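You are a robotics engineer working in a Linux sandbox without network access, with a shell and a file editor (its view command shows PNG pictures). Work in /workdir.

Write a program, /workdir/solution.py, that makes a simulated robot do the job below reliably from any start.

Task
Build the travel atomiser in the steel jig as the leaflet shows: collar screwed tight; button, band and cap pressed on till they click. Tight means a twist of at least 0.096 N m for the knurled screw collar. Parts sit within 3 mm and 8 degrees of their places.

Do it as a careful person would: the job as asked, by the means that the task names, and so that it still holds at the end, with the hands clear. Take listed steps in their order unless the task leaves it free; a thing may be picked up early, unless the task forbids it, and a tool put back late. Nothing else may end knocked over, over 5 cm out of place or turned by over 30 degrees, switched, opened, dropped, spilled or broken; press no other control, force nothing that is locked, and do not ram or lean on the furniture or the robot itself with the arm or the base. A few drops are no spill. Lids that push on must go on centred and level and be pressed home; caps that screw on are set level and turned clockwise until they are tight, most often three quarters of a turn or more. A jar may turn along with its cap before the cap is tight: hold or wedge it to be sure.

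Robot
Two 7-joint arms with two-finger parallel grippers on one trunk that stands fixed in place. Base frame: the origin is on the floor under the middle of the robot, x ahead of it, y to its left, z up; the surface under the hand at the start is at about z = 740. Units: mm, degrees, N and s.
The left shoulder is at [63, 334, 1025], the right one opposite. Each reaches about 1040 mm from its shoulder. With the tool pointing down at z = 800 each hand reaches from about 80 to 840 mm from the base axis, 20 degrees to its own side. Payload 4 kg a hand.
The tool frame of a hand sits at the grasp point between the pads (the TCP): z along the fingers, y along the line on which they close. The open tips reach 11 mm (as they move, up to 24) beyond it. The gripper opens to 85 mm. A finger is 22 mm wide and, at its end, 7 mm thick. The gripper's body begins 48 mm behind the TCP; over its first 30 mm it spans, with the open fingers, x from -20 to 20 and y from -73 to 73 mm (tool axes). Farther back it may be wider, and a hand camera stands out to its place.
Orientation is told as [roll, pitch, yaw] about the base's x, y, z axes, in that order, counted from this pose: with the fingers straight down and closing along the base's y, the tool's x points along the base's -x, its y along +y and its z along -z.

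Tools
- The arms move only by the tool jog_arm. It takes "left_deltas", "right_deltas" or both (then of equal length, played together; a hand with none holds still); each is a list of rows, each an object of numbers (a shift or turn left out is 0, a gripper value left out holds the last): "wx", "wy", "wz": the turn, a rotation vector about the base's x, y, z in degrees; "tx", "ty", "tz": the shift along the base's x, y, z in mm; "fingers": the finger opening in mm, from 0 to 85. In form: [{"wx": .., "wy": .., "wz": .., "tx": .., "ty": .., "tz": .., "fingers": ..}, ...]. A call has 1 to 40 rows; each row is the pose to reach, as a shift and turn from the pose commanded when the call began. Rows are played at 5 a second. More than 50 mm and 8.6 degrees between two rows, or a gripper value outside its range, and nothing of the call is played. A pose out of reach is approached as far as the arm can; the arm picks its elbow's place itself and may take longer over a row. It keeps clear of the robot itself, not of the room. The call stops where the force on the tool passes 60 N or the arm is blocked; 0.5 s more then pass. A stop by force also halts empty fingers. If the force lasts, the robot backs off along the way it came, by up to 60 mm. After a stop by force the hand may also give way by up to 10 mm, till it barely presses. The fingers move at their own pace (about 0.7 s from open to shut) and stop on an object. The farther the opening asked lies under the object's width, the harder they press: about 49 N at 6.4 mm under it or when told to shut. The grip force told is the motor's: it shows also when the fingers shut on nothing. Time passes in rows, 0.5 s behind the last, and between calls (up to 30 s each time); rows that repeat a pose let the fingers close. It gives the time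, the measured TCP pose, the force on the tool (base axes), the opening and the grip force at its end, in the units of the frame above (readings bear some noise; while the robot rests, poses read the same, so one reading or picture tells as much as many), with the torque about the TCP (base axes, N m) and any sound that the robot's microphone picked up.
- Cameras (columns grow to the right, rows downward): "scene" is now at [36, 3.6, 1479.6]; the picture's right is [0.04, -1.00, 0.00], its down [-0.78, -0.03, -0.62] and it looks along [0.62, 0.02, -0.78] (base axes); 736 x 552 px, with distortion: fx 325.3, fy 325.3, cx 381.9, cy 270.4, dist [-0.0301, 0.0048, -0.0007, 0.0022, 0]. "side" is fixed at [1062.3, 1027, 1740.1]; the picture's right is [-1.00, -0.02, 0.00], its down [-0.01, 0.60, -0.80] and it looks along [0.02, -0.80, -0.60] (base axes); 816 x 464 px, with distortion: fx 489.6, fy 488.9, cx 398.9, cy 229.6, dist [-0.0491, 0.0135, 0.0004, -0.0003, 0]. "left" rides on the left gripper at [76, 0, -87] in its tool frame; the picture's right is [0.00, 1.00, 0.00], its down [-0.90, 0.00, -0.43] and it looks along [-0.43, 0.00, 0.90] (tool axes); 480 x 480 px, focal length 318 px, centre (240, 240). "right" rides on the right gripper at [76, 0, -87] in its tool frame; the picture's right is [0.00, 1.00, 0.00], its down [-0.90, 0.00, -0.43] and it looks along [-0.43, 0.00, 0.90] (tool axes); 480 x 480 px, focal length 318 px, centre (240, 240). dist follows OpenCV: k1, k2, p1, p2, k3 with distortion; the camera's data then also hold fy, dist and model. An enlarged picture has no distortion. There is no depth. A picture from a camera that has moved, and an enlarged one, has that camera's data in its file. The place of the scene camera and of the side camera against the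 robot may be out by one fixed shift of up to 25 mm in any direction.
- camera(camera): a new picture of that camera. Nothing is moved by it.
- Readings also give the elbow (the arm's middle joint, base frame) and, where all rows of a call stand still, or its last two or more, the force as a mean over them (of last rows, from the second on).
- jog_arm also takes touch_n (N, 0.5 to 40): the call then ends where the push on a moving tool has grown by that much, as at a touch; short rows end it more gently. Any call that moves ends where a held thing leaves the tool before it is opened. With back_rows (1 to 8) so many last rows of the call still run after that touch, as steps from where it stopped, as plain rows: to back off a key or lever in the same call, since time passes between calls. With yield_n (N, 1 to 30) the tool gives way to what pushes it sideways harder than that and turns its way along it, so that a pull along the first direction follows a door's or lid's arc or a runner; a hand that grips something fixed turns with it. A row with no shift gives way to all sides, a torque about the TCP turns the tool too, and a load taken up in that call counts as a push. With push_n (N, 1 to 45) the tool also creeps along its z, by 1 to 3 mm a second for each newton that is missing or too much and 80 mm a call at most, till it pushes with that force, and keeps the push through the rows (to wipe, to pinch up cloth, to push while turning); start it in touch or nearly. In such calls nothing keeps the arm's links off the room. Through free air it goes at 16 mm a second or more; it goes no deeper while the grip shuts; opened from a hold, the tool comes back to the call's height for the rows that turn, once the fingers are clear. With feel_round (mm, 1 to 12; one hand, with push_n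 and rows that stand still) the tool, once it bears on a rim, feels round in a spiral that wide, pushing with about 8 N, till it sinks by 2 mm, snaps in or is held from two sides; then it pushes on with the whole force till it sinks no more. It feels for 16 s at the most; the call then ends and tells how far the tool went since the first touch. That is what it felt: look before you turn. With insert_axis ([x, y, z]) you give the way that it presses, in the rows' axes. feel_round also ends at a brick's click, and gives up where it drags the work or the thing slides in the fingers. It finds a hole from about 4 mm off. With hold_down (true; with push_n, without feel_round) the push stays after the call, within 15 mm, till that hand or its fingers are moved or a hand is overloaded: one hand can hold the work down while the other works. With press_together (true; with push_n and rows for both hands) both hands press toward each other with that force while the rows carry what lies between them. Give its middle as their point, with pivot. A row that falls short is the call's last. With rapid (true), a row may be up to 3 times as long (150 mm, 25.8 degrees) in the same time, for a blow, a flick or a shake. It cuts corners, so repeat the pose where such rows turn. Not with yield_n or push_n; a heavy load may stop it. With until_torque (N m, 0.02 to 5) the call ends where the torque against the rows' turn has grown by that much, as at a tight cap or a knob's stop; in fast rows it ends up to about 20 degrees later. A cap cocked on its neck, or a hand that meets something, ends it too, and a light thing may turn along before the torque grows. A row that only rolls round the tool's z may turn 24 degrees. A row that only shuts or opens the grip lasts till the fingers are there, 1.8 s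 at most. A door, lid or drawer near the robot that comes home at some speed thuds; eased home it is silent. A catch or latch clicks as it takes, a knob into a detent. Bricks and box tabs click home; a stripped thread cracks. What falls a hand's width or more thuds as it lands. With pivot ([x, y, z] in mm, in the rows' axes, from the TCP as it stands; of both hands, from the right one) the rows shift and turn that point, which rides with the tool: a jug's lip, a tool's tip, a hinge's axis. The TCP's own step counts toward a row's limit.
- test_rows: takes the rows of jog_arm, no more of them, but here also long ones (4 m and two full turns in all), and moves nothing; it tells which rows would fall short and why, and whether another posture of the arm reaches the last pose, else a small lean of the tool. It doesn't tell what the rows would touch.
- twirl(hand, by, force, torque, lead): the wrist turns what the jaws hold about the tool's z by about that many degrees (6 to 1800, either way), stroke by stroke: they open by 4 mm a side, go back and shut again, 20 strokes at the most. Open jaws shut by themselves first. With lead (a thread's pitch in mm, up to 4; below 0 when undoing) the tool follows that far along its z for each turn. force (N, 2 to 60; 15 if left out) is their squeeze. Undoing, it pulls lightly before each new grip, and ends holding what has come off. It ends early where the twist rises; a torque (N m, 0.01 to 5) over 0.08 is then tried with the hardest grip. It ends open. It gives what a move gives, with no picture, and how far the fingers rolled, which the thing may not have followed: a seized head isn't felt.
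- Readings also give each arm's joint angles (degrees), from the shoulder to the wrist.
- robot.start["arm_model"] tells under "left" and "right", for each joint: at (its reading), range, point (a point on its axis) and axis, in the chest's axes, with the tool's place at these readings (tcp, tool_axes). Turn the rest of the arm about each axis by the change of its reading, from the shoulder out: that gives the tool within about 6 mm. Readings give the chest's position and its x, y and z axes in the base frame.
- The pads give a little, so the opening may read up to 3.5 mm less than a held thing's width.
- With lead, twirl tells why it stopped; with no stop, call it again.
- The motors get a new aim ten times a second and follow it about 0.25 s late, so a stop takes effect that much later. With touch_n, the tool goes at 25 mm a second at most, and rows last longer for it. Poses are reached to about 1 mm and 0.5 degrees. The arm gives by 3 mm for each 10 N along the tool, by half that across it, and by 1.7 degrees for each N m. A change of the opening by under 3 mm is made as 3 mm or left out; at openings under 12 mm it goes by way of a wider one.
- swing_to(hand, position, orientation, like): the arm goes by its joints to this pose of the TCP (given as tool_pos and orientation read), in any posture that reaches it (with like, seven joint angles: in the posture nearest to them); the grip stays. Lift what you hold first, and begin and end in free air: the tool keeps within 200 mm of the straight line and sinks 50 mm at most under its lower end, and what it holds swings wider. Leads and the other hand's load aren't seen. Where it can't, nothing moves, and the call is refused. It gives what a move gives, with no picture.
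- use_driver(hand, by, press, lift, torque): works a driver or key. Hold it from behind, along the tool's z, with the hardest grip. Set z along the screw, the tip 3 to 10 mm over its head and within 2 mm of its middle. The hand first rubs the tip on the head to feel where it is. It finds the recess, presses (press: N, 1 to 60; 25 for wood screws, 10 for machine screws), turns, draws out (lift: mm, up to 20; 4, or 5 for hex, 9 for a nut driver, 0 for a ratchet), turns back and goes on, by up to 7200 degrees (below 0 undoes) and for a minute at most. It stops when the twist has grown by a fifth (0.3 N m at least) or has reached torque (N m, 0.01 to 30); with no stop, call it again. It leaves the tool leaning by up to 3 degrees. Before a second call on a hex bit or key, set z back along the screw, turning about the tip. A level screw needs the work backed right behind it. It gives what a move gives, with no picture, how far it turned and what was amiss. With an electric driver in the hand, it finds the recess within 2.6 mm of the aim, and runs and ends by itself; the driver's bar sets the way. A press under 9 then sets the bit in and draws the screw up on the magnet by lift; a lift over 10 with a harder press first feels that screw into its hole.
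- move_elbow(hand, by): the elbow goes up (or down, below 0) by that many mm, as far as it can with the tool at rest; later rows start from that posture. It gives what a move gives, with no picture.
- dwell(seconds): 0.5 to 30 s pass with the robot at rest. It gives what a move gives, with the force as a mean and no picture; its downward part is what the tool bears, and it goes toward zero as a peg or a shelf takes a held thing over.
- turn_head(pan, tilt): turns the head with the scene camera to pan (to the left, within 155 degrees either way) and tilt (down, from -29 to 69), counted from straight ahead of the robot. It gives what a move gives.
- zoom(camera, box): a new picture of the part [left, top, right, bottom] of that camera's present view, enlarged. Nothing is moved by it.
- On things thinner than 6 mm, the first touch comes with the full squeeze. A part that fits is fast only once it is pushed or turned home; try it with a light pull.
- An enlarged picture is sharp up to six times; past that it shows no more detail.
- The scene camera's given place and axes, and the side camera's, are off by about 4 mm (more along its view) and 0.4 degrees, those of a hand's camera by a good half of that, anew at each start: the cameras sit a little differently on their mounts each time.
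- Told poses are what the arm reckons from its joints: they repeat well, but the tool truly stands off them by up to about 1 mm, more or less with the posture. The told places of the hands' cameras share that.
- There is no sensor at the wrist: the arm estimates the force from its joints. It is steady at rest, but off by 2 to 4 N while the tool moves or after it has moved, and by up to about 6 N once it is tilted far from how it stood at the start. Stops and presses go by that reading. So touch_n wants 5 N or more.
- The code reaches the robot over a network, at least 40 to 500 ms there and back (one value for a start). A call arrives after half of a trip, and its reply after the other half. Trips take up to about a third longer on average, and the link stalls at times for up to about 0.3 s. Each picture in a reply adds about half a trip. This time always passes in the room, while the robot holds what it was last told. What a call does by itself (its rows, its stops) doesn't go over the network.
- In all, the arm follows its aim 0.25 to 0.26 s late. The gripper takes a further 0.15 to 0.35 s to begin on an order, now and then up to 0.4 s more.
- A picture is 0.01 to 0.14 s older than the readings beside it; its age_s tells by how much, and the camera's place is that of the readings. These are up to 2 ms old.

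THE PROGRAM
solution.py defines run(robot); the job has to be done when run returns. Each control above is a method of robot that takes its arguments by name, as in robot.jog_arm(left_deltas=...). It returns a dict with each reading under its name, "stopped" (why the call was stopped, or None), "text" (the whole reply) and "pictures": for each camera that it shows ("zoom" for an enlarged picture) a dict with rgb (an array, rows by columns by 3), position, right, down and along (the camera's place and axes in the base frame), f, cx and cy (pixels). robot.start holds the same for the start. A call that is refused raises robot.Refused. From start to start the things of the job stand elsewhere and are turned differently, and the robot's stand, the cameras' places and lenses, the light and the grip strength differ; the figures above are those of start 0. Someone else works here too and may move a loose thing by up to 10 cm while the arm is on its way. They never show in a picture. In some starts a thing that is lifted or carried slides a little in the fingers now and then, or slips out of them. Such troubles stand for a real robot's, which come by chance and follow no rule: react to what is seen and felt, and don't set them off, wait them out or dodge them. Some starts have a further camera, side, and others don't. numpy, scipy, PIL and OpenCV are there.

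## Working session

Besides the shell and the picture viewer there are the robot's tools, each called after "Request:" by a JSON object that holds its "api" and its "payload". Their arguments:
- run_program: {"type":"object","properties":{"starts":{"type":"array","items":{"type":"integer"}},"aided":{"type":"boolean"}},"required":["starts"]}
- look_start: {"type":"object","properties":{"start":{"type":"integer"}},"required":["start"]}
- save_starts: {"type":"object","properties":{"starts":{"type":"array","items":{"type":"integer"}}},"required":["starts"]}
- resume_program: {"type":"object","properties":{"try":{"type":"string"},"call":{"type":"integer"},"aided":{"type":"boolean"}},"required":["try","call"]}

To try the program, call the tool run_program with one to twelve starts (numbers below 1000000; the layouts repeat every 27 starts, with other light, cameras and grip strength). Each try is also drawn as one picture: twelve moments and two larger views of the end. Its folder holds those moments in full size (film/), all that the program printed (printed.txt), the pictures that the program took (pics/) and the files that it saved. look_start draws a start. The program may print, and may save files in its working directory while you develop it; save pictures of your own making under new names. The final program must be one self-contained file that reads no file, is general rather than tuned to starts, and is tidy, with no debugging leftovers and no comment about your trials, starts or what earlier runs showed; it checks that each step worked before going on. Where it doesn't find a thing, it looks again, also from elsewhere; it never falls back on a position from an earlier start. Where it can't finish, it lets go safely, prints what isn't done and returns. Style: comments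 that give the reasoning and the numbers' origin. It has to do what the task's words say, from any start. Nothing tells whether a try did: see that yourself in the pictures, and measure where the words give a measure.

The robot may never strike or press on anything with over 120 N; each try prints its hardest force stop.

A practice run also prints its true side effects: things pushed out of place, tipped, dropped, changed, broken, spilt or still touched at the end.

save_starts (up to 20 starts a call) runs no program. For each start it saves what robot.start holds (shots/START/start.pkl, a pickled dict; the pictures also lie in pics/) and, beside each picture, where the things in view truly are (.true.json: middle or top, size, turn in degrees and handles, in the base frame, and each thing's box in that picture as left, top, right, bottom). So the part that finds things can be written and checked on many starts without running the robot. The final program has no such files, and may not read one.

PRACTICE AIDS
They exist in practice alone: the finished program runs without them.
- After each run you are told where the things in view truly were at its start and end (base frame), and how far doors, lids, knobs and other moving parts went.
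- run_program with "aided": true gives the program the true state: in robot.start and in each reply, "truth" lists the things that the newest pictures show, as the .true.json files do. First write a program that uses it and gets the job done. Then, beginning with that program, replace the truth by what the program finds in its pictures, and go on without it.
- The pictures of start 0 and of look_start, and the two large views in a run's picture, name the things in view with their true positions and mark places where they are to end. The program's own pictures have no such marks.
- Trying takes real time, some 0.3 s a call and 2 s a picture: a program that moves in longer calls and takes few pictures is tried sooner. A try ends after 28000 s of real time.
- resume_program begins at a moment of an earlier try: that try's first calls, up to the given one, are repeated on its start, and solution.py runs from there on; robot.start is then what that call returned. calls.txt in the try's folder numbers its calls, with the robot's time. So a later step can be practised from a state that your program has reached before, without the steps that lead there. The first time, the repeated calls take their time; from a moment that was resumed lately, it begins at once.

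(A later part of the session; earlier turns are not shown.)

```bash
cd /workdir; cat src/c_arm.py src/d_views.py
```

```text
# ---------------------------------------------------------------------------------------------
# The hand and the arm
# ---------------------------------------------------------------------------------------------

DOWN = np.diag([-1.0, 1.0, -1.0])       # the tool's axes at orientation [0, 0, 0]
PAD_HALF, PAD_LONG, PAD_THICK = 11.0, 37.5, 7.0
WIDE_OPEN = 85.0

# The hand camera in the tool frame, as told: its axes are the picture's right, down and along.
HAND_CAMERA = frame(np.array([[0, 1, 0], [-0.9029, 0, -0.4299], [-0.4299, 0, 0.9029]]).T, (76, 0, -87))
HAND_F, HAND_SIZE = 318.2, 480


def tip(opening):
    """How far the finger tips reach beyond the TCP: 11 mm when open, 24 mm when shut.

    Each pad rides on a link of 57.5 mm that stands straight at an opening of 11 mm.
    """
    return np.sqrt(57.5 ** 2 - (opening / 2 - 5.5) ** 2) - 33.0


def hand_balls(opening):
    """The hand as balls (x, y, z, radius) in the tool frame, the pads' first.

    The sizes come from pictures of the hand. From the knuckles back the balls are a few mm
    too large, as those parts swing wider when the tool is a little off.
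    """
    y, t = opening / 2, tip(opening)
    pad = [(x, y + 3.5, t - back, 3.5) for x in (-7.5, 0, 7.5) for back in (3.5, 10, 18, 26, 34)]
    pad += [(x, y + out, t, 0) for x in (-PAD_HALF, PAD_HALF) for out in (0, PAD_THICK)]
    links = [(0, y + 7, t - back, 7) for back in (13, 22, 32)]
    links += [(x, y + 9, t - 45, 8) for x in (-9, 9)]
    for s in (0, 0.35, 0.7, 1):
        links += [(x, (1 - s) * (y + 24) + s * 63, (1 - s) * (t - 52) - s * 80, 12) for x in (-6, 6)]
    links += [(x, 0.6 * (y + 9) + 5, 0.6 * (t - 45) - 32, 9) for x in (-13, 13)]
    body = [(x, side, -58, 12) for x in (-9, 9) for side in (-24, -8, 8, 24)]
    body += [(0, side, -88, 25) for side in (-22, 22)]
    body += [(0, 0, -back, 44) for back in (130, 165, 200, 240)] + [(0, 0, -WRIST, 58)]
    body += [(-43, 0, -92, 22), (-43, 0, -112, 22), (82, 0, -97, 28), (55, 0, -110, 14)]     # fittings, camera
    body += [(58, side, -150, 31) for side in (-26, 26)]
    mirror = [1, -1, 1, 1]
    return np.vstack([pad, np.multiply(pad, mirror), links, np.multiply(links, mirror), body])


PAD_BALLS = 38

# The edges of the wide open pads that the hand's own camera sees, measured in its pictures.
PADS = Wires([np.multiply(edge, (1, side, 1)) for side in (1, -1) for edge in (
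    [(11.25, 44.2, 5.8), (11.25, 44.2, -26.7)], [(11.25, 49.35, 6.8), (11.25, 49.35, -26.7)],
    [(11.25, 44.9, 7.8), (11.25, 48.6, 7.8)], [(11.25, 44.9, -27.9), (11.25, 48.6, -27.9)],
    [(7, 42.6, 10.95), (-7, 42.6, 10.95)], [(-10.4, 42.6, 3.8), (-10.4, 42.6, -26.7)])], step=1.5)

# From robot.start["arm_model"]: shoulder to elbow, elbow to wrist, wrist to TCP.
UPPER_ARM, FOREARM, WRIST = 420.8, 314.4, 309.5
REACH = 729.0       # of the wrist; at the full 735 mm the elbow is straight and the arm loses control


class Arm:
    """One arm: its readings, a model of its posture, and moves to poses in the base frame."""

    def __init__(self, robot, side):
        self.robot, self.side = robot, side
        self.sign = 1 if side == "left" else -1
        first_joints = np.array(robot.start["arm_model"][side]["point"][:2])
        self.shoulder = np.add(robot.start["chest position"], [*first_joints[0, :2], first_joints[1, 2]])
        self.mount = np.eye(4)      # the hand camera's true pose in its told frame
        self.opening = WIDE_OPEN    # as last asked for
        self.part = None            # what the hand holds,
        self.part_pose = None       # its pose in the tool frame,
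        self.origin = None          # and the pose that it was taken from
        self.clicks = 0
        self.read(robot.start)
        self.aim = self.pose        # rows count from the pose last asked for, not from the one read

    def read(self, reply):
        def value(name):
            return np.array(reply[f"{self.side}_{name}"], float)

        axes = Rotation.from_euler("xyz", value("orientation"), degrees=True).as_matrix() @ DOWN
        self.pose = frame(axes, value("tool_pos"))
        self.force, self.torque = value("contact_force"), value("torque")
        self.width, self.joints = float(value("grip_width")), value("joint angles")
        self.stopped, self.text = reply["stopped"], reply["text"]
        self.clicks += any(line.startswith("heard") and ("snap" in line or "click" in line)
                           for line in self.text.splitlines())

    def posture(self, poses):
        """For tool poses: the wrist's place from the shoulder, the forearm's direction, and the
        wrist's bend (joint 6) and roll (joint 7), with the elbow up and a little outward."""
        along = poses[..., :3, 2]
        wrist = poses[..., :3, 3] - WRIST * along - self.shoulder
        way = unit(wrist)
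        d = np.clip(norm(wrist, axis=-1), 150, UPPER_ARM + FOREARM - 0.1)[..., None]
        ahead = (d ** 2 + UPPER_ARM ** 2 - FOREARM ** 2) / (2 * d)
        out = unit(np.cross(Z, way))
        up = unit(np.cross(way, out) + 0.3 * self.sign * out)
        forearm = unit((d - ahead) * way - np.sqrt(UPPER_ARM ** 2 - ahead ** 2) * up)
        roll = np.degrees(np.arctan2(-(forearm * poses[..., :3, 1]).sum(-1), (forearm * poses[..., :3, 0]).sum(-1)))
        return wrist, forearm, angle(forearm, along), roll

    def strain(self, poses):
        """0 for easy poses, rising toward the joints' ends (117 and 175 degrees), else infinite."""
        wrist, _, bend, roll = self.posture(poses)
        reach, roll = norm(wrist, axis=-1), abs(roll)
        cost = (np.maximum(reach - 690, 0) / 30) ** 2 + (np.maximum(bend - 95, 0) / 15) ** 2
        cost += (np.maximum(roll - 120, 0) / 35) ** 2 + (np.maximum(35 - bend, 0) / 15) ** 2
        possible = (reach < REACH) & (reach > 330) & (bend < 112) & (bend > 12) & (roll < 163)
        possible &= self.sign * (wrist + self.shoulder)[..., 1] > -280      # beyond, the other hand waits
        return np.where(possible, cost, np.inf)

    def within_reach(self, path, limit=REACH - 8):
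        """The path, drawn level toward the shoulder wherever the wrist would be too far out."""
        wrist = self.posture(np.array(path))[0]
        level = wrist * [1, 1, 0]
        excess = np.maximum(norm(level, axis=1) - np.sqrt(np.maximum(limit ** 2 - wrist[:, 2] ** 2, 0)), 0)
        return list(shift(-unit(level) * excess[:, None]) @ path)

    def rows(self, poses, fingers=None):
        rows, last = [], np.zeros(3)
        for T in poses:
            twist = turn_between(self.aim, T)
            last = min(twist, twist - 360 * unit(twist), key=lambda v: norm(v - last))  # may pass a half turn
            step = np.r_[T[:3, 3] - self.aim[:3, 3], last]
            rows.append(dict(zip(("tx", "ty", "tz", "wx", "wy", "wz"), map(float, step))))
            if fingers is not None:
                rows[-1]["fingers"] = float(fingers)
        return {self.side + "_deltas": rows}

    def can_follow(self, poses):
        """Asks the robot whether its joints allow this path."""
        picked = np.unique(np.linspace(0, len(poses) - 1, 30).round().astype(int))
        return "fall short" not in self.robot.test_rows(**self.rows([poses[i] for i in picked]))["text"]

    def play(self, poses, fingers=None, **guard):
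        """Plays one pose to a row. Returns whether the last one was reached without a stop."""
        if fingers is not None:
            self.opening = fingers
        for first in range(0, len(poses), 40):
            chunk = poses[first:first + 40]
            self.read(self.robot.jog_arm(**self.rows(chunk, fingers), **guard))
            if self.stopped or "out of reach" in self.text:
                self.aim = self.pose
                if self.part and "left the tool" in self.text:
                    part, self.part = self.part, None
                    raise Trouble(f"the {part.name} slipped out of the fingers")
                return False
            self.aim = chunk[-1]
        return True

    def move(self, goal, speed=200.0, fingers=None, **guard):
        return self.play(line(self.aim, goal, speed), fingers, **guard)

    def move_exactly(self, goal, speed=100.0, fingers=None):
        """A move in free air that ends within half a mm of the goal, if the arm can.

        The arm leaves out a last step under 1 mm or 0.5 degrees, so the move ends with a larger
        one, from above, and with a row at rest for the arm to catch up.
        """
        before = frame(turn(1.2 * goal[:3, 2]) @ goal[:3, :3], goal[:3, 3] + 2.5 * Z)
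        for _ in range(2):
            if not self.play(line(self.aim, before, speed) + [goal, goal], fingers):
                raise Trouble(f"the {self.side} arm was stopped in what seemed free air")
            if norm(self.pose[:3, 3] - goal[:3, 3]) < 0.6 and norm(turn_between(self.pose, goal)) < 0.5:
                break
            self.aim = self.pose

    def set_fingers(self, opening):
        self.play([self.aim] * 3, np.clip(opening, 0, WIDE_OPEN))

    def swing_to(self, goal):
        """Goes by the joints, and so into the elbow-up posture that `posture` reckons with."""
        roll, bend = self.posture(goal)[3], self.posture(goal)[2]
        like = np.array([0, 30, -30 * self.sign, 75, 15 * self.sign, bend, roll * self.sign])
        angles = Rotation.from_matrix(goal[:3, :3] @ DOWN).as_euler("xyz", degrees=True)
        self.read(self.robot.swing_to(hand=self.side, position=goal[:3, 3].tolist(), orientation=angles.tolist(),
                                      like=like.tolist()))
        self.aim = self.pose

    def across(self, start, goal):
        """Rows from pose to pose, with the tool rolling the way round that joint 7 allows."""
        lean = swing(start[:3, 2], goal[:3, 2])
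        short_roll = heading((turn(lean) @ start[:3, :3]).T @ goal[:3, :3])
        way = goal[:3, 3] - start[:3, 3]

        def path(roll):
            n = int(max(1, np.ceil(norm(way) / 36), np.ceil((norm(lean) + abs(roll)) / 8.4)))
            s = np.arange(n + 1)[:, None] / n
            return frame(turn(s * lean) @ start[:3, :3] @ turn(s * roll * Z), start[:3, 3] + s * way)

        rolls = np.unwrap(self.posture(path(short_roll))[3], period=360)
        now = self.sign * self.joints[6]
        end = rolls[-1] - rolls[0] + now + wrap(rolls[0] - now)
        return list(path(short_roll + wrap(end) - end)[1:])


def line(start, goal, speed):
    """Rows straight from pose to pose. A row lasts 0.2 s and may turn by 8.6 degrees."""
    way, twist = goal[:3, 3] - start[:3, 3], turn_between(start, goal)
    n = int(max(1, np.ceil(norm(way) / (0.2 * speed)), np.ceil(norm(twist) / min(8, 0.1 * speed))))
    s = np.arange(1, n + 1)[:, None] / n
    return list(frame(turn(s * twist) @ start[:3, :3], start[:3, 3] + s * way))


def looking(eye, target, azimuth):
    """Tool poses that put the camera at the eye, with the picture's top toward the azimuth.

    The fingers fill the picture's lower third, so the target is put 10 degrees over its middle.
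    """
    along = unit(np.subtract(target, eye))
    right = unit(np.cross(along, spin(azimuth)[..., :3, 0]))
    axes = np.stack([right, np.cross(along, right), along], -1) @ turn(-10 * X)
    return frame(axes, eye) @ inv(HAND_CAMERA)


# ---------------------------------------------------------------------------------------------
# Pictures, and matching shapes to their edges
# ---------------------------------------------------------------------------------------------

Fit = namedtuple("Fit", "pose share in_sight")
BINS = 8    # edge directions are told apart in steps of 180 / BINS degrees


class View:
    """A hand camera's picture. What the hand covers is left out, unless `with_hand` is set."""

    def __init__(self, picture, arm, with_hand=False):
        # The camera's place is reckoned from the tool's, since that is what the arm is steered by.
        # The place that comes with the picture differs from it by up to 2 mm.
        self.tool, self.told = arm.pose, arm.pose @ HAND_CAMERA
        self.arm, self.width, self.with_hand = arm, arm.width, with_hand
        self.f, self.rgb = picture["f"], np.ascontiguousarray(picture["rgb"])
        self.centre = np.array([picture["cx"], picture["cy"]]) - 0.5    # pixel middles are whole numbers
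        self.size = np.array(self.rgb.shape[1::-1])
        # Edges are judged against the brightness round them, so that they count as much in the
        # shade as in the light. The 25 that is added keeps the grain of dark faces down.
        self.light = cv2.GaussianBlur(self.rgb.astype(np.float32) + 25, (0, 0), 0.8)
        self.spread = {}

    @property
    def pose(self):
        return self.told @ self.arm.mount

    @property
    def eye(self):
        return self.pose[:3, 3]

    def pixel(self, points):
        q = place(inv(self.pose), points)
        return self.centre + self.f * q[..., :2] / np.maximum(q[..., 2:], 1.0)

    def scale(self, point):
        """Pixels to a mm at this point."""
        return self.f / max(place(inv(self.pose), point)[2], 1.0)

    def whole(self, pixels):
        """Rows and columns of the nearest pixels."""
        p = np.clip(pixels + 0.5, 0, self.size - 1).astype(int)
        return p[..., 1], p[..., 0]

    def shows(self, points):
        return self.free[self.whole(self.pixel(points))]

    def sample(self, image, pixels):
        """An image of this view's size, read at a two-dimensional array of pixel positions."""
        return cv2.remap(image, pixels.astype(np.float32), None, cv2.INTER_LINEAR, borderMode=cv2.BORDER_REPLICATE)

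    @cached_property
    def free(self):
        """The pixels that count: not those of the hand, nor of the picture's rim."""
        free = np.zeros(self.size[::-1], np.uint8)
        free[2:-2, 2:-2] = 1
        if not self.with_hand:
            for side in (-1, 1):
                finger = grid([-12, 12], side * (self.width / 2 + np.array([-0.7, 13])), tip(self.width) + np.array([0, -48]))
                cv2.fillConvexPoly(free, cv2.convexHull(self.pixel(place(self.tool, finger)).astype(np.int32)), 0)
            balls = hand_balls(self.width)[PAD_BALLS:]
            for ball in balls[(balls[:, 2] > -70) & (balls[:, 3] > 7)]:
                p = place(self.tool, ball[:3])
                cv2.circle(free, tuple(map(int, self.pixel(p))), int(1.2 * ball[3] * self.scale(p)), 0, -1)
        return free > 0

    @cached_property
    def edges(self):
        """Thin edges, from 0 to 1 by their strength, in one layer for each direction."""
        gx, gy = (cv2.Sobel(np.log(self.light), cv2.CV_32F, *order, scale=1 / 8) for order in ((1, 0), (0, 1)))
        xx, xy, yy = (cv2.GaussianBlur(p.mean(2), (0, 0), 0.6) for p in (gx * gx, gx * gy, gy * gy))
        power, across = np.hypot(xx - yy, 2 * xy), np.arctan2(2 * xy, xx - yy) / 2
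        here = np.indices(power.shape)[::-1].transpose(1, 2, 0)
        step = np.stack([np.cos(across), np.sin(across)], -1)
        crest = (power >= self.sample(power, here + step)) & (power >= self.sample(power, here - step))
        # Half strength at 2.5 % a pixel: the wood's grain stays under that, the glass lies over it.
        strength = crest * power ** 2 / (power ** 2 + 0.025 ** 4)
        off = [abs(wrap(across * BINS / np.pi - b, BINS)) for b in range(BINS)]
        return np.array([strength * np.clip(2 - 1.6 * o, 0, 1) for o in off], np.float32)

    def evidence(self, slack):
        """For each direction and pixel: what speaks for an edge within `slack` pixels, or against one."""
        slack = int(np.clip(round(slack), 1, 14))
        if slack not in self.spread:
            layers = []
            for edge in self.edges:
                layer = edge
                for d in range(1, slack + 1):
                    edge = cv2.dilate(edge, cv2.getStructuringElement((cv2.MORPH_RECT, cv2.MORPH_CROSS)[d % 2], (3, 3)))
                    layer = np.maximum(layer, edge * (1 - (d / (slack + 1)) ** 1.5))
                # Where edges crowd, as on the leaflet, finding one says less.
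                layers.append(layer - 0.2 - 0.5 * cv2.blur(layer, (8 * slack + 9,) * 2))
            self.spread[slack] = (np.array(layers) * 100).astype(np.int8)
        return self.spread[slack] * self.free

    def draw(self, shape, poses):
        """For each pose, the shape's edge points in sight: pixels, direction layers and weights."""
        M = (inv(self.pose) @ poses).astype(np.float32)
        R, middle = M[:, :3, :3], place(M, shape.middle[None])
        order, weights = shape.aspects
        side = (-(middle @ R)[:, 0] @ shape.SIDES.T).argmax(1)
        q = place(M, shape.points[order[side]].astype(np.float32))
        way = shape.ways[order[side]].astype(np.float32) @ R.transpose(0, 2, 1)
        flat = q[..., :2] / np.maximum(q[..., 2:], 1.0)
        along = way[..., :2] - flat * way[..., 2:]
        layer = np.round(np.arctan2(along[..., 0], -along[..., 1]) * (BINS / np.pi)).astype(int) % BINS
        return self.centre + self.f * flat, layer, weights[side]


def look(arm, middle=None, radius=0.0, with_hand=False):
    """A new picture of the hand's camera, enlarged to the given ball if there is one."""
    if middle is None:
        picture = arm.robot.camera(camera=arm.side)["pictures"][arm.side]
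    else:
        x, y, depth = place(inv(arm.pose @ HAND_CAMERA @ arm.mount), middle)
        half = np.clip(HAND_F * radius / max(depth, 1), HAND_SIZE / 12, HAND_SIZE / 2)     # sharp up to six times
        pixel = np.clip(HAND_SIZE / 2 + HAND_F * np.array([x, y]) / max(depth, 1), half, HAND_SIZE - half)
        picture = arm.robot.zoom(camera=arm.side, box=[*map(float, pixel - half), *map(float, pixel + half)])["pictures"]["zoom"]
    return View(picture, arm, with_hand)


def support(shape, poses, views, slack):
    """How well the pictures bear out each pose: mm of edge found within `slack` mm, less mm missed."""
    total = np.zeros(len(poses))
    for view in views:
        pixels, layer, weights = view.draw(shape, poses)
        evidence = view.evidence(slack * view.scale(place(poses[0], shape.middle)))
        total += (evidence[(layer, *view.whole(pixels))] * weights).sum(1) / 100
    return total


def sweep(shape, poses, shifts, views, slack):
    """The support of every pose under every shift.

    Over a few cm a shift only moves the shape's picture, so each pose is drawn once, and all
    the sums make one product of a sparse matrix with a dense one.
    """
    total = np.zeros((len(poses), len(shifts)), np.float32)
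    middle = place(poses, shape.middle[None]).mean((0, 1))
    for view in views:
        pixels, layer, weights = view.draw(shape, poses)
        moved = np.round(view.pixel(middle + shifts) - view.pixel(middle)).astype(int)
        rim = abs(moved).max() + 1
        evidence = np.pad(view.evidence(slack * view.scale(middle)), ((0, 0), (2 * rim,) * 2, (2 * rim,) * 2))
        at = (np.clip(pixels + 0.5, -rim, view.size + rim - 1) + 2 * rim).astype(int)
        cells, which = np.unique(np.ravel_multi_index((layer, at[..., 1], at[..., 0]), evidence.shape), return_inverse=True)
        rows = np.arange(len(poses) + 1) * weights.shape[1]
        drawn = sparse.csr_matrix((weights.astype(np.float32).ravel() / 100, which.ravel(), rows), (len(poses), len(cells)))
        total += drawn @ evidence.ravel()[cells[:, None] + moved @ [1, evidence.shape[2]]].astype(np.float32)
    return total


def nudged(poses, steps, pivot, axes=np.eye(3)):
    """Poses shifted by steps[:3] and turned by steps[3:], along the given axes, about a point of their own."""
    at = place(poses, pivot[None])[..., 0, :]
    R = turn(steps[..., 3:] @ axes.T) @ poses[..., :3, :3]
    return frame(R, at + steps[..., :3] @ axes.T - R @ pivot)


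def climb(shape, poses, views, play, slacks, axes=np.eye(3), penalty=None):
    """Moves each pose uphill in support, by random steps of about `play` that shrink with the slack."""
    chance = np.random.default_rng(0)
    for slack in slacks:
        for size in np.geomspace(1, 0.35, 5) * slack / slacks[0]:
            steps = chance.normal(size=(len(poses), 32, 6)) * (chance.random((len(poses), 32, 6)) < 0.6) * play * size
            steps[:, 0] = 0
            tried = nudged(poses[:, None], steps, shape.middle, axes)
            flat = tried.reshape(-1, 4, 4)
            score = (support(shape, flat, views, slack) - (penalty(flat) if penalty else 0)).reshape(len(poses), -1)
            poses = tried[np.arange(len(poses)), score.argmax(1)]
    order = np.argsort(-score.max(1))
    return poses[order], score.max(1)[order]


class Sighting:
    """A shape's edge points in one view, each paired with the nearest edge across it."""

    def __init__(self, view, shape, pose, slack, others=()):
        points = place(pose, shape.points)
        keep = shape.in_sight(place(inv(pose), view.eye))
        pixels = view.pixel(points)
        keep &= view.shows(points)
        for solid, at in others:
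            keep[keep] = ~solid.hides(place(inv(at), points[keep]), place(inv(at), view.eye))
        self.view, self.points, pixels = view, shape.points[keep], pixels[keep]
        self.scale = view.scale(place(pose, shape.middle))
        ways = shape.ways[keep] @ pose[:3, :3].T
        along = unit(view.pixel(points[keep] + 0.1 * ways) - pixels)
        self.normals = along[:, ::-1] * [1, -1]
        self.lengths = shape.weights[keep] * norm(np.cross(ways, unit(view.eye - points[keep])), axis=1)
        self.found, self.strengths = pixels, np.zeros(len(pixels))
        if keep.any():
            self.pair(along, max(slack * self.scale, 0.8))

    def pair(self, along, slack):
        across = np.arange(-round(5 * slack) - 3, round(5 * slack) + 4) / 2
        lines = self.found[:, None] + across[:, None] * self.normals[:, None]
        profile = np.mean([self.view.sample(self.view.light, lines + d * along[:, None]) for d in (-2, -1, 0, 1, 2)], 0)
        slope = np.sqrt(((profile[:, 2:] - profile[:, :-2]) ** 2).mean(2))
        before, here, after, across = slope[:, :-2], slope[:, 1:-1], slope[:, 2:], across[2:-2]
        contrast = here / profile[:, 2:-2].mean(2)
        strength = (here > before) * (here >= after) * contrast ** 4 / (contrast ** 4 + 0.02 ** 4)
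        best = np.arange(len(here)), (strength * np.exp(-0.5 * (across / slack) ** 2)).argmax(1)
        crest = (before[best] - after[best]) / np.minimum(before[best] - 2 * here[best] + after[best], -1e-9) / 4
        self.found = self.found + (across[best[1]] + np.clip(crest, -0.25, 0.25))[:, None] * self.normals
        self.strengths = strength[best]

    def misses(self, pose):
        """How far, in mm, the edges found lie from those of the shape at this pose."""
        return ((self.view.pixel(place(pose, self.points)) - self.found) * self.normals).sum(1) / self.scale

    def borne_out(self, pose):
        """mm of edge found within half a mm (or a pixel) of its place, and mm of edge in sight."""
        near = abs(self.misses(pose)) < max(0.5, 1 / self.scale)
        return np.array([(self.lengths * self.strengths * near).sum(), self.lengths.sum()])


def least_misses(misses, weights, doubt, x, slack):
    """A robust Gauss-Newton step on the numbers x, each of which is expected within its doubt of 0."""
    r = misses(x)
    J = np.stack([misses(x + step) - r for step in 0.01 * np.eye(len(x))], 1) / 0.01
    step, prior = np.zeros(len(x)), 1 / np.maximum(doubt, 1e-3) ** 2
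    for _ in range(6):
        w = weights / (1 + ((r + J @ step) / (0.5 * slack)) ** 2)
        step = -np.linalg.solve(J.T @ (J * w[:, None]) + np.diag(prior), J.T @ (w * r) + prior * x)
    return x + step


def fit(shape, pose, views, doubt, slacks=(1.5, 1.0, 0.7, 0.5, 0.4), axes=np.eye(3), **sight):
    """The pose near the given one that fits the edges best, the share of its edges in sight
    that bear it out, and their length. `doubt` is how far off the given pose may be: in three
    shifts and three turns, along the given axes. Against that, each mm of edge weighs as one
    reading that is good to a mm."""
    def at(x):
        return nudged(pose, x, shape.middle, axes)

    x = np.zeros(6)
    for slack in slacks:
        seen = [Sighting(view, shape, at(x), slack, **sight) for view in views]
        weights = np.concatenate([s.lengths * s.strengths for s in seen])
        x = least_misses(lambda x: np.concatenate([s.misses(at(x)) for s in seen]), weights, np.array(doubt), x, slack)
    found, in_sight = np.sum([s.borne_out(at(x)) for s in seen], 0)
    return Fit(at(x), found / max(in_sight, 30.0), in_sight)


def best_fit(part, pose, steps, views, doubt, axes=np.eye(3), others=()):
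    """The best fit of a part, starting from the pose and from the likeliest of the given steps away from it."""
    tried = nudged(pose, steps, part.solid.middle, axes)
    likely = tried[np.argsort(-support(part.sketch, tried, views, 1.8))[:8]]
    likely = climb(part.sketch, likely, views, 0.6 * np.array(doubt), (1.8, 1.0), axes)[0][:3]
    fits = [fit(part.solid, guess, views, doubt, axes=axes, others=others) for guess in [pose, *likely]]
    log("      fits", [round(f.share, 2) for f in fits])  #D
    # Between near equals the given pose is the likelier one.
    return max(fits, key=lambda seen: seen.share + 0.04 * (seen is fits[0]))
```

```bash
cd /workdir; cat src/e_bench.py
```

```text
# ---------------------------------------------------------------------------------------------
# Finding the board, the leaflet and the parts
# ---------------------------------------------------------------------------------------------

TABLE = 740.0       # as told; the pictures have the last word


def scan(shape, poses, centres, shifts, views, slack, keep):
    """The best of the given poses round each centre, each under its best shift, and their support."""
    found, scores = [], []
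    for centre in centres:
        drawn = shift(centre) @ poses
        score = sweep(shape, drawn, shifts, [view for view in views if view.shows(centre)], slack)
        best = np.argsort(-score.max(1))[:keep]
        found.append(shift(shifts[score[best].argmax(1)]) @ drawn[best])
        scores.append(score[best].max(1))
    order = np.argsort(-np.concatenate(scores))
    return np.concatenate(found)[order], np.concatenate(scores)[order]


def find_board(views):
    """The board's pose, from the jig's square and the board's outline round it."""
    centres = grid(np.arange(360, 961, 80), np.arange(-400, 401, 80), [TABLE + BOARD_THICK])
    shifts = grid(np.arange(-40, 40, 5), np.arange(-40, 40, 5), [0])
    jigs, _ = scan(JIG_SKETCH, spin(np.arange(0, 90, 6)), centres, shifts, views, 5.0, keep=1)
    jigs, _ = climb(JIG_SKETCH, jigs[:4], views, [3, 3, 3, 0, 0, 2], (5.0, 4.0))
    boards = (jigs[:, None] @ spin([0, 90, 180, 270]) @ inv(JIG_ON_BOARD)).reshape(-1, 4, 4)
    boards, scores = climb(BOARD, boards, views, [3, 3, 3, 0, 0, 1.5], (7.0, 5.0))
    return boards[0], scores[0]


def find_pads(view):
    """Sets the camera's place on its hand by the open pads, and returns their edges if they show."""
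    shifts = grid(np.arange(-7, 7.1, 1.0), np.arange(-7, 7.1, 1.0), np.arange(-10, 10.1, 1.5))
    tried = view.tool @ shift(shifts)
    pads, share, _ = fit(PADS, tried[support(PADS, tried, [view], 1.2).argmax()], [view], [5, 5, 5, 0, 0, 0], (0.8, 0.5, 0.3))
    if share < 0.7:
        return None
    seen = Sighting(view, PADS, pads, 0.3)
    view.arm.mount = inv(view.told) @ view.tool @ inv(pads) @ view.pose
    return seen


def calibrate(board, views, pads):
    """Finds how each hand camera really sits on its mount, and returns the board's true pose.

    The board is first fitted in every picture alone. The mounts and the one board pose that
    explain all these edges, and those of the pads, are then solved for.
    """
    seen = []
    for view in views:
        alone, _ = climb(BOARD, board[None], [view], [2, 2, 2, 0.3, 0.3, 0.4], (5.0, 3.0, 1.5))
        alone, share, _ = fit(BOARD, alone[0], [view], [9, 9, 9, 1, 1, 1])
        if share > 0.4:
            seen.append(Sighting(view, BOARD, alone, 0.5))
    level = frame(turn(heading(board) * Z), (*board[:2, 3], TABLE + BOARD_THICK))

    def misses(x):
        for sighting, mount in zip(pads, x[6:].reshape(-1, 6)):
            sighting.view.arm.mount = frame(turn(mount[3:]), mount[:3])
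        return np.concatenate([sighting.misses(nudged(level, x[:6], np.zeros(3))) for sighting in seen]
                              + [sighting.misses(sighting.view.tool) for sighting in pads])

    # A picture's edges share the arm's own error, about 0.4 mm, and count as four readings.
    # The pads' edges are free of it.
    weights = np.concatenate([4 * s.lengths * s.strengths / (s.lengths @ s.strengths) / error ** 2
                              for group, error in ((seen, 0.4), (pads, 0.05)) for s in group])
    doubt = np.array([50, 50, 4, 0.05, 0.05, 5] + [3, 3, 5, 0.3, 0.3, 0.3] * len(pads))
    x = np.zeros(len(doubt))
    for slack in (20, 5, 2, 2):
        x = least_misses(misses, weights, doubt, x, slack)
    misses(x)
    return nudged(level, x[:6], np.zeros(3))


def find_leaflet(board, views):
    """The leaflet's pose: it stands on the table, near a long side of the board and facing it."""
    x, y, yaw, side = grid(np.arange(-280, -109, 8), np.arange(-200, 201, 10), np.arange(-24, 25, 2), [0, 180]).T
    tried = board @ spin(side) @ frame(turn(np.outer(yaw, Z)), np.stack([x, y, np.full_like(x, -BOARD_THICK)], 1))
    scores = np.concatenate([support(LEAFLET, chunk, views, 8.0) for chunk in np.array_split(tried, 20)])
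    poses, scores = climb(LEAFLET, tried[np.argsort(-scores)[:20]], views, [5, 6, 0, 0, 0, 1], (8.0, 5.0, 3.0, 2.0))
    return poses[0], scores[0]


class Bench:
    """Where everything is, as far as it has been seen."""

    def __init__(self, board, leaflet):
        self.board, self.leaflet = board, leaflet
        self.loose = {}     # the poses of the parts that lie about
        self.built = {}     # those of the parts in the jig, in the jig's frame
        self.mistaken = []  # parts and poses that a close look did not bear out

    @property
    def jig(self):
        return self.board @ JIG_ON_BOARD

    @property
    def stack_top(self):
        """The height of the unfinished atomiser over the jig's foot."""
        return max([JIG.top] + [at[2, 3] + part.solid.top for part, at in self.built.items()])

    def guide_of(self, part):
        """The solid that the part must be centred on, and its pose."""
        return (part.guide.solid, self.jig @ self.built[part.guide]) if part.guide else (JIG, self.jig)

    def resting_pose(self, part, like):
        """The part on its guide and not yet pressed or screwed home, turned as nearly `like` a pose as fits."""
        at = self.guide_of(part)[1]
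        yaw = heading(like) + (wrap(heading(at) - heading(like), 90) if part.solid.square else 0)
        return frame(turn(yaw * Z), (*at[:2, 3], self.jig[2, 3] + part.seat + part.proud))

    def fixtures(self, but=None):
        return ([(JIG, self.jig)] + [(post, self.board @ at) for post, at, _ in POSTS.values()]
                + [(part.solid, self.jig @ at) for part, at in self.built.items() if part is not but])

    def things(self, but=None):
        return self.fixtures(but) + [(part.solid, at) for part, at in self.loose.items() if part is not but]

    def ground(self, points):
        """The height of the table, the board or the jig under each point."""
        on_board = (abs(place(inv(self.board), points)[..., :2]) < BOARD_HALF).all(-1)
        on_jig = (abs(place(inv(self.jig), points)[..., :2]) < JIG.half).all(-1)
        return self.board[2, 3] + BOARD_THICK * (on_board - 1.0) + JIG.top * on_jig

    def to_leaflet(self, points):
        q = place(inv(self.leaflet), points)
        return np.maximum((q - LEAFLET_FOOT) @ LEAFLET_OUT,
                          box_distance(q, (-LEAFLET_DEEP, -LEAFLET_HALF, -50), (0, LEAFLET_HALF, LEAFLET_HIGH)))

    def clearance(self, points, things, radii=0.0):
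        """The gap between balls and the table, board, leaflet or given things; exact up to 40 mm."""
        q = place(inv(self.board), points)
        gap = np.min([q[..., 2] + BOARD_THICK, box_distance(q, (*-BOARD_HALF, -50), (*BOARD_HALF, 0)),
                      self.to_leaflet(points)], 0)
        for solid, at in things:
            offset = points - place(at, solid.middle)
            near = np.einsum("...i,...i", offset, offset) < (solid.radius + radii + 40) ** 2
            gap[near] = np.minimum(gap[near], solid.distance(place(inv(at), points[near])))
        return gap - radii

    def unrest(self, part, poses):
        """How far each pose floats over what could bear it, or is sunk into it."""
        return abs(self.clearance(place(poses, part.sketch.hull), self.fixtures()).min(-1))

    def busy_places(self, views, known):
        """Places on the ground, 40 mm apart, round which the pictures show edges of no known thing."""
        points = place(self.board, grid(np.arange(-315, 320, 10), np.arange(-475, 480, 10), [0]))
        points[:, 2] = self.ground(points) + 12
        bodies = [place(at, solid.hull) for solid, at in known]
        bodies.append(place(self.leaflet, np.vstack([LEAFLET.points, LEAFLET.points * [1, 1, 0]])))
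        rims = [place(self.board, CORNERS * [*BOARD_HALF, 0] - down * Z) for down in (0, BOARD_THICK)]
        busy, seen = np.zeros((2, len(points)))
        for view in views:
            unknown = view.free.astype(np.uint8)
            covers = [cv2.convexHull(view.pixel(body).astype(np.int32)) for body in bodies]
            for cover in covers:
                cv2.fillConvexPoly(unknown, cover, 0)
            cv2.polylines(unknown, covers + [view.pixel(rim).astype(np.int32) for rim in rims], True, 0, 6)
            # The length of edge in a window of 36 mm, in window widths: even the button gives more than 1.
            window = int(36 * view.scale(self.board[:3, 3])) | 1
            edge = cv2.blur(view.edges.max(0) ** 2 * unknown, (window, window)) * window
            shown = view.shows(points)
            busy += shown * np.minimum(edge[view.whole(view.pixel(points))], 0.6)
            seen += shown
        busy = (busy / np.maximum(seen, 2) > 0.4) & (self.to_leaflet(points) > 3)
        cells = np.unique(np.floor(points[busy, :2] / 40), axis=0)
        return np.c_[(cells + 0.5) * 40, np.zeros(len(cells))]


@cache
def attitudes(part, level):
    """Poses of a part on the ground at the origin: the level ones, or all, about 14 degrees apart."""
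    shape = part.sketch
    axes = np.vstack([[Z, -Z], turn(np.outer(np.arange(0, 360, 8), Z)) @ X]) if level else sphere(200)
    if part.either_way_up:
        axes = axes[axes @ [1e-3, 1e-4, 1] > 0]
    poses = []
    for axis in axes:
        side = unit(np.cross(Z, axis)) if abs(axis[2]) < 1 else Y
        rolls = np.arange(0, 90, 9 if level else 15) if shape.square and axis[2] != 0 else [0]
        poses += list(frame(np.stack([np.cross(side, axis), side, axis], 1)) @ spin(rolls))
    poses = np.array(poses)
    middles, lowest = place(poses, shape.middle[None])[:, 0], place(poses, shape.hull)[..., 2].min(1)
    return shift(-np.c_[middles[:, :2], lowest]) @ poses


def overlap(part, pose, other, other_pose):
    def pokes(a, A, b, B):
        return b.solid.encloses(place(inv(B) @ A, np.vstack([a.sketch.hull, a.solid.middle]))).any()

    return pokes(part, pose, other, other_pose) or pokes(other, other_pose, part, pose)


def search(bench, part, places, views, level):
    """Some distinct poses round the given places in which the part may rest."""
    around = grid([-40, 0, 40], [-40, 0, 40], [0])
    centres = [p + z * Z for p in places for z in np.unique(bench.ground(p + around))]
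    if len(bench.built) == PARTS.index(part):       # it may have stuck half way into its place
        centres += [place(bench.jig, z * Z) for z in np.arange(part.seat, bench.stack_top + 3, 5)]
    if not centres:
        return []
    shifts = grid(np.arange(-20, 20, 3), np.arange(-20, 20, 3), [0])
    poses, _ = scan(part.sketch, attitudes(part, level), np.array(centres), shifts, views, 3.0, keep=3)
    poses = poses[bench.unrest(part, poses) < 6][:24]
    if not len(poses):
        return []

    def floating(poses):
        return 15 * np.maximum(bench.unrest(part, poses) - 1.5, 0) ** 2

    distinct = []
    for pose in climb(part.sketch, poses, views, [1.5, 1.5, 1.5, 4, 4, 4], (3.0, 2.0, 1.2), penalty=floating)[0]:
        if sum(overlap(part, pose, part, other) for other in distinct) < 2:
            distinct.append(pose)
    return distinct[:8]


def has_its_colour(part, pose, views):
    """The button and the seal are too small for their shape to be proof enough: the one must be
    black and the other red. Colours are taken against the picture's own, for the cameras' cast."""
    if part not in (BUTTON, SEAL):
        return True
    points = place(pose, 0.7 * part.sketch.hull + 0.3 * part.solid.middle)
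    colours = [np.median(view.rgb[view.whole(view.pixel(points))], 0) / np.median(view.rgb[view.free], 0)
               for view in views if view.shows(points).all()]
    red, green, _ = np.median(colours, 0) if colours else (1, 1, 1)
    return max(red, green) < 0.55 if part is BUTTON else red > 1.6 * green


def share_out(options):
    """Gives each part one of its (share, pose) options, or none, so that no two are in one place."""
    drafts = [(0.0, {})]
    for part, choices in options.items():
        drafts += [(worth + share - FAINT, {**chosen, part: (share, pose)})
                   for worth, chosen in drafts for share, pose in choices
                   if share > FAINT and not any(overlap(part, pose, other, at) for other, (_, at) in chosen.items())]
        drafts = sorted(drafts, key=lambda draft: -draft[0])[:25]
    return drafts[0][1]


# A part's true pose has 0.55 to 0.95 of its edges borne out, a chance match seldom over 0.6.
FAINT, PLAIN = 0.42, 0.64


def find_parts(bench, views):
    """Finds the parts that are not in the jig. First come the places where they were or belong,
    then level poses all over the bench, and last, for those still in doubt, all poses."""
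    def rated(part, poses, bonus=0.0):
        fits = [fit(part.solid, pose, views, [3, 3, 3, 6, 6, 6], others=bench.fixtures()) for pose in poses]
        return [(share + bonus, pose) for pose, share, _ in fits if has_its_colour(part, pose, views) and not any(
            part is wrong and norm(place(pose, part.solid.middle) - place(at, part.solid.middle)) < 6
            for wrong, at in bench.mistaken)]

    options = {}
    for part in PARTS[len(bench.built):]:
        expected = [bench.loose[part]] if part in bench.loose else []
        if part in POSTS:
            expected.append(bench.board @ POSTS[part][1] @ shift(POSTS[part][2] * Z))
        options[part] = rated(part, expected, bonus=0.1)
    for level in (True, False):
        plain = {part: pose for part, (share, pose) in share_out(options).items() if share > PLAIN}
        places = bench.busy_places(views, bench.fixtures() + [(part.solid, pose) for part, pose in plain.items()])
        for part in options:
            if part not in plain:
                options[part] += rated(part, search(bench, part, places, views, level))
    bench.loose = {part: pose for part, (_, pose) in share_out(options).items()}
    return options  #D
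```

```bash
cd /workdir; cat src/f_plan.py
```

```text
# ---------------------------------------------------------------------------------------------
# Planning: grasps, viewpoints and the ways between them. Costs have no unit; 1 is a nuisance.
# ---------------------------------------------------------------------------------------------

PLAY = 3.0      # between each open pad and the part; the last look places a part to about 1 mm
STROKE = 105    # degrees; a tool that leans to reach the collar cannot go much farther round it
PITCHES = np.array([0, 4, 8, 12, 16, 22, 30, 40, 50, 60, 70, 80, 90, 120, 135])

# A grasp is the tool's pose in the part's frame; the start and the goal are the part's poses.
Plan = namedtuple("Plan", "cost arm width grasp start goal", defaults=[None] * 5)


@cache
def side_grasps(part):
    """The grasps of a part by its wall, the cheapest first: the jaws' width, the grasps, their costs.

    The jaws close across the part's axis. The fingers come from its top or pitch away from
    there, so that a part that lies can be stood up; beyond 90 degrees they can only turn it over.
    """
    low, high = part.wall
    heights = np.union1d(np.linspace(low + 1, high - 1, int(np.clip((high - low) / 2, 4, 12))), [max(high - 4.5, low + 1)])
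    aside, pitch, height, depth = grid([0, -3.5, 3.5, -7, 7], np.union1d(PITCHES, -PITCHES), heights,
                                       [0.8, 3, 6, 10, 15, 21]).T
    axes = DOWN @ turn(np.outer(pitch, Y))
    poses = frame(axes, np.outer(aside, X) + np.outer(height, Z) - (tip(part.width) - depth)[:, None] * axes[:, :, 2])
    cell = min((high - low) / 20 + 0.5, 2)
    _, distinct = np.unique(np.c_[pitch, np.round(poses[:, :3, 3] / cell)], axis=0, return_index=True)
    poses, pitch, aside = poses[distinct], pitch[distinct], aside[distinct]

    # How much of the wall the pads cover, 16 mm of its length being plenty. A round wall touches on a line.
    across = np.arange(1 - part.width / 2, part.width / 2, 2) if part.solid.square else [0]
    wall = grid(across, [0], np.arange(low + 0.25, high, 0.5))
    x, _, z = np.moveaxis(place(inv(poses), wall), -1, 0)
    covered = (abs(x) < PAD_HALF - 1) & (z < tip(part.width) - 0.3) & (z > tip(part.width) - PAD_LONG + 3)
    cover = np.minimum(covered.sum(1) / (2 * min(high - low, 16) * min(len(across), 10)), 1)
    lever = norm(covered @ wall / np.maximum(covered.sum(1), 1)[:, None] - part.solid.middle, axis=1)

    # The pads must stay 1.5 mm from a step in the wall, and the rest of the hand off the part.
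    balls = hand_balls(part.width)
    gap = np.min([part.solid.distance(place(poses, balls[:, :3]) + dz * Z) for dz in (-1.5, 1.5)], 0) - balls[:, 3]

    # Seen from straight over its top, a part shows little of how it is tilted in the fingers.
    end_on = angle(place(poses, HAND_CAMERA[None, :3, 3])[:, 0] - part.solid.middle, Z) < 15
    cost = (pitch / 50) ** 2 + 4 * (1 - cover) ** 2 + (lever / 60) ** 2 + (aside / 7) ** 2 + 0.4 * end_on
    order = [i for i in np.argsort(cost) if gap[i].min() > -0.3 and cover[i] > 0.33]
    return part.width, poses[order], cost[order]


def end_grasps(part):
    """Grasps of a part by its two ends, which can only serve to lay it down elsewhere."""
    length = part.solid.top
    roll, flip, depth = grid(np.arange(0, 90, 15) if part.solid.square else [0], [-90, 90], [0.7, 1.3]).T
    axes = turn(np.outer(roll, Z)) @ turn(np.outer(flip, X))
    poses = frame(axes, part.solid.middle - (tip(length) - depth * part.solid.half)[:, None] * axes[:, :, 2])
    return length, poses, np.full(len(poses), 4.0)


def lift_for(part):
    """A lift that takes the fingers clear over the part, or the part out of its post."""
    return float(np.clip(part.solid.top + 20, 30, 65))


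def jaws(width, squeeze):
    """The hand's balls at both ends of its stroke: shut on a part, and round it with play."""
    return np.vstack([hand_balls(width - squeeze / 2)[:PAD_BALLS], hand_balls(width + 2 * PLAY)])


def loaded_hand(arm):
    """The balls of the hand as it is now, with what it holds."""
    if not arm.part:
        return hand_balls(arm.width)
    hull = place(arm.part_pose, arm.part.sketch.hull)
    return np.vstack([hand_balls(arm.width), np.c_[hull, np.zeros(len(hull))]])


def gaps(bench, arm, tools, balls, things):
    """The least gap round the hand and forearm at each tool pose.

    Balls far behind the finger tips must keep up to 10 mm more, as they swing wider.
    """
    forearm = arm.posture(tools)[1]
    wrist = tools[:, :3, 3] - WRIST * tools[:, :3, 2]
    points = np.concatenate([place(tools, balls[:, :3]), wrist[:, None] - forearm[:, None] * np.c_[[70, 140, 210]]], 1)
    radii = np.r_[balls[:, 3] + np.clip(-balls[:, 2] / 15, 0, 10), [60, 60, 60]]
    return bench.clearance(points, things, radii).min(1)


def way_out(tools):
    """The direction, nearest to straight up, in which the open pads slide off what they hold."""
    closing = tools[..., :3, 1]
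    return unit(Z - closing * closing[..., 2:])


def reach_costs(bench, arm, tools, balls, lift, things):
    """The cost of bringing the hand to each tool pose from `lift` mm above, and back."""
    out = way_out(tools)
    cost = np.maximum(arm.strain(tools), arm.strain(shift(lift * out) @ tools))
    cost[(tools[..., 2, 2] > 0.1) | (out[..., 2] < 0.7)] = np.inf
    for height, wanted in ((0, 7), (lift, 15), (0.15 * lift, 7), (0.35 * lift, 7), (0.65 * lift, 7)):
        open_ = np.isfinite(cost)
        if open_.any():
            gap = gaps(bench, arm, shift(height * out[open_]) @ tools[open_], balls, things)
            cost[open_] += np.where(gap > 0.6, 0.5 * np.maximum(1 - gap / wanted, 0) ** 2, np.inf)
    return cost


def headroom(bench, part):
    """How far over its resting place in the jig a part clears what is built, by 8 mm."""
    return bench.stack_top + 8 - part.seat - part.proud


def set_down_poses(bench, part):
    """Free places on the board for the part, standing or lying, and how ill each suits the next grasp."""
    room = bench.board @ shift(grid(np.arange(-75, 76, 15), np.arange(-180, 181, 20), [0]))
    gap = np.min([norm((room[:, :3, 3] - place(at, solid.middle))[:, :2], axis=1) - solid.radius
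                  for solid, at in bench.things(but=part)], 0) - part.solid.radius
    worth = np.minimum(gap, 45) - 0.1 * abs(room[:, 0, 3] - 640) - 0.03 * abs(room[:, 1, 3])
    spots = []
    for i in np.argsort(-worth):
        if gap[i] > 5 and len(spots) < 4 and all(norm(room[i, :3, 3] - spot) > 70 for spot in spots):
            spots.append(room[i, :3, 3])
    level = attitudes(part, True)
    level = (level[level[:, 2, 2] == 0][::3, None] @ spin([0, 90, 180, 270])).reshape(-1, 4, 4)
    if part is not PUMP:
        level = np.vstack([level, spin(np.arange(0, 360, 15))])
    poses = (shift(np.reshape(spots, (-1, 1, 3))) @ level).reshape(-1, 4, 4)
    # Standing is best. A part that lies is best taken from its top's side, so that should face the robot.
    return poses, np.where(poses[:, 2, 2] > 0.5, 0, 3 + 1.5 * poses[:, 0, 2])


def plan_move(bench, arms, part, into_jig):
    """The best way to take a part from where it lies, into the jig or else to a free place."""
    starts, things, kinds = bench.loose[part] @ part.twins, bench.things(but=part), [side_grasps(part)]
    if into_jig:
        goals, extra = bench.jig @ shift((part.seat + part.proud) * Z) @ part.spins, 0.0
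        lift = max(headroom(bench, part) + 10, lift_for(part))
    else:
        (goals, extra), lift = set_down_poses(bench, part), lift_for(part)
        if part.solid.top + 2 * PLAY < WIDE_OPEN and part not in POSTS:
            kinds.append(end_grasps(part))
    best = Plan(np.inf)
    for width, grasps, costs in kinds if len(goals) else []:
        balls = jaws(width, part.squeeze)
        for batch, arm in product(np.array_split(np.arange(len(costs)), len(costs) // 50 + 1), arms):
            if costs[batch[0]] < best.cost:
                taking = costs[batch, None] + reach_costs(bench, arm, starts @ grasps[batch, None], balls, lift_for(part), things)
                for i in np.argsort(taking.min(1))[:None if into_jig else 4]:
                    if taking[i].min() < best.cost:
                        total = taking[i].min() + extra + reach_costs(bench, arm, goals @ grasps[batch[i]], balls, lift, things)
                        if total.min() < best.cost:
                            best = Plan(total.min(), arm, width, grasps[batch[i]], starts[taking[i].argmin()], goals[total.argmin()])
    return best


def plan_press(bench, arms, part):
    """The best way to press on a part's top with the finger tips: shut on a closed top, or
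    else on both sides of its ring. The tool leans where the arm would not reach otherwise."""
    opening = {CASE: 24.0, SLEEVE: 31.5, BAND: 31.5}.get(part, 0.0)     # the last two clear the case by 1 mm a side
    leans = PITCHES[PITCHES <= 30]
    leans = np.union1d(leans, -leans)
    axes = DOWN @ turn(np.outer(leans, Y))
    # A tip is flat for 7 mm on either side; a leaning one bears on the lower end of that flat.
    bearing = np.outer(7 * np.sign(-axes[:, 2, 0].round(6)), X) + tip(opening) * Z
    grasps = frame(axes, part.solid.top * Z - (axes @ bearing[..., None])[..., 0])
    at, plans = bench.jig @ bench.built[part], []
    spins = spin(np.arange(0, 360, 90 if opening else 15))
    for arm in arms:
        tools = at @ spins[:, None] @ grasps
        cost = reach_costs(bench, arm, shift(3 * Z) @ tools, hand_balls(opening), headroom(bench, part) + 25,
                           bench.things(but=part)) + (leans / 20) ** 2
        best = np.unravel_index(cost.argmin(), cost.shape)
        plans.append(Plan(cost[best], arm, opening, inv(at) @ tools[best]))
    return min(plans, key=lambda plan: plan.cost)


def plan_stroke(bench, arms):
    """The best grasp of the collar from which the hand can turn it clockwise by a whole stroke."""
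    width, grasps, costs = side_grasps(COLLAR)
    grasps, costs, plans = grasps[:200], costs[:200], []
    at = bench.jig @ shift([*bench.built[COLLAR][:2, 3], COLLAR.seat])
    for arm in arms:
        each = np.max([reach_costs(bench, arm, shift(up * Z) @ at @ COLLAR.spins @ grasps[:, None], jaws(width, COLLAR.squeeze),
                                   lift_for(COLLAR), bench.things(but=COLLAR)) for up in (0, COLLAR.proud)], 0)
        cost = np.max([np.roll(each, k, 1) for k in range(STROKE // 15 + 1)], 0) + costs[:, None]
        grasp, start = np.unravel_index(cost.argmin(), cost.shape)
        plans.append(Plan(cost[grasp, start], arm, width, grasps[grasp], COLLAR.spins[start]))
    return min(plans, key=lambda plan: plan.cost)


def sight(tool, opening, points, things):
    """The share of the points that the hand's camera would see from this tool pose."""
    camera = tool @ HAND_CAMERA
    rays = place(inv(camera), points)
    seen = (abs(rays[:, :2]) < 0.9 * HAND_SIZE / 2 / HAND_F * rays[:, 2:]).all(1)
    balls = hand_balls(opening)
    balls = balls[balls[:, 2] > -70]
    passing = norm(np.cross(unit(rays)[:, None], place(inv(HAND_CAMERA), balls[:, :3])), axis=-1)
    seen &= (passing > balls[:, 3] + 3).all(1)
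    for solid, at in things:
        seen &= ~solid.hides(place(inv(at), points), place(inv(at), camera[:3, 3]))
    return seen.mean()


def viewpoint(bench, arm, points, toward, distance, but=None):
    """A tool pose from which the camera sees the points well, as nearly from `toward` as can be."""
    target = points.mean(0)
    sides = Wires.SIDES[(Wires.SIDES[:, 2] > 0.5) & (angle(Wires.SIDES, toward) < 40)]
    sides, azimuths = np.repeat(sides, 12, 0), np.tile(np.arange(0, 360, 30), len(sides))
    tools = looking(target + distance * sides, target, azimuths)
    turning = abs(arm.posture(tools)[3] - arm.posture(arm.aim)[3]) + angle(tools[:, :3, 2], arm.aim[:3, 2])
    cost = arm.strain(tools) + (angle(sides, toward) / 12) ** 2 + turning / 200 + (angle(tools[:, :3, 2], -Z) / 45) ** 2
    cost[gaps(bench, arm, tools, hand_balls(WIDE_OPEN), bench.things()) < 20] = np.inf
    best = np.argsort(cost)[:min(np.isfinite(cost).sum(), 40)]
    if not len(best):
        raise Trouble(f"the {arm.side} hand finds no place to look from")
    return tools[min(best, key=lambda i: cost[i] - 10 * sight(tools[i], WIDE_OPEN, points, bench.things(but)))]


def lookout(bench, arm, tool):
    """A tool pose near the given one from which the camera sees past the held part to its guide."""
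    guide, at = bench.guide_of(arm.part)
    rim = place(at, guide.hull[guide.hull[:, 2] > guide.top - 12])
    aside = np.vstack([np.zeros(3)] + [far * spin(np.arange(0, 360, 30))[:, :3, 0] for far in (25, 40, 55)])
    tools = shift(aside) @ tool
    cost = 0.1 * arm.strain(tools) + norm(aside, axis=1) / 200
    cost[gaps(bench, arm, tools, loaded_hand(arm), bench.things(but=arm.part)) < 5] = np.inf
    cost -= [sight(T, arm.width, rim, [(arm.part.solid, T @ arm.part_pose)]) for T in tools]
    return tools[cost.argmin()]


def routes(bench, arm, goal):
    """Clear ways to a tool pose, the best first: straight, or up, across at some height and down."""
    balls, things = loaded_hand(arm), bench.things(but=arm.part)
    ends = np.array([arm.aim, goal])
    tightest = min(gaps(bench, arm, ends, balls, things).min() - 2, 15)
    limit = max(REACH - 8, *norm(arm.posture(ends)[0], axis=1))

    found = []
    for height in bench.board[2, 3] + np.array([0, 130, 170, 210, 250, 300, 350, 410]):
        up, over = (shift(max(height - T[2, 3], 0) * Z) @ T for T in ends)
        # The arm lags by a row and would cut the corners, were they not repeated.
        rising = line(arm.aim, up, 150) + [up] if up[2, 3] > arm.aim[2, 3] else []
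        sinking = [over] + line(over, goal, 150) if over[2, 3] > goal[2, 3] else []
        across = arm.across(up, over)
        path = arm.within_reach(rising + across + sinking, limit)
        fine = np.array([T for a, b in zip([arm.aim] + path, path) for T in line(a, b, 60)])
        gap = gaps(bench, arm, fine, balls, things)
        steps = norm(np.diff([T[:3, 3] for T in [arm.aim] + path], axis=0), axis=1)
        if gap.min() > tightest and steps.max() < 49 and np.isfinite(arm.strain(fine[3:])).all():
            found.append((len(path) + (np.maximum(30 - gap, 0) / 10).sum(), path))
    return [path for _, path in sorted(found, key=lambda route: route[0])]
```

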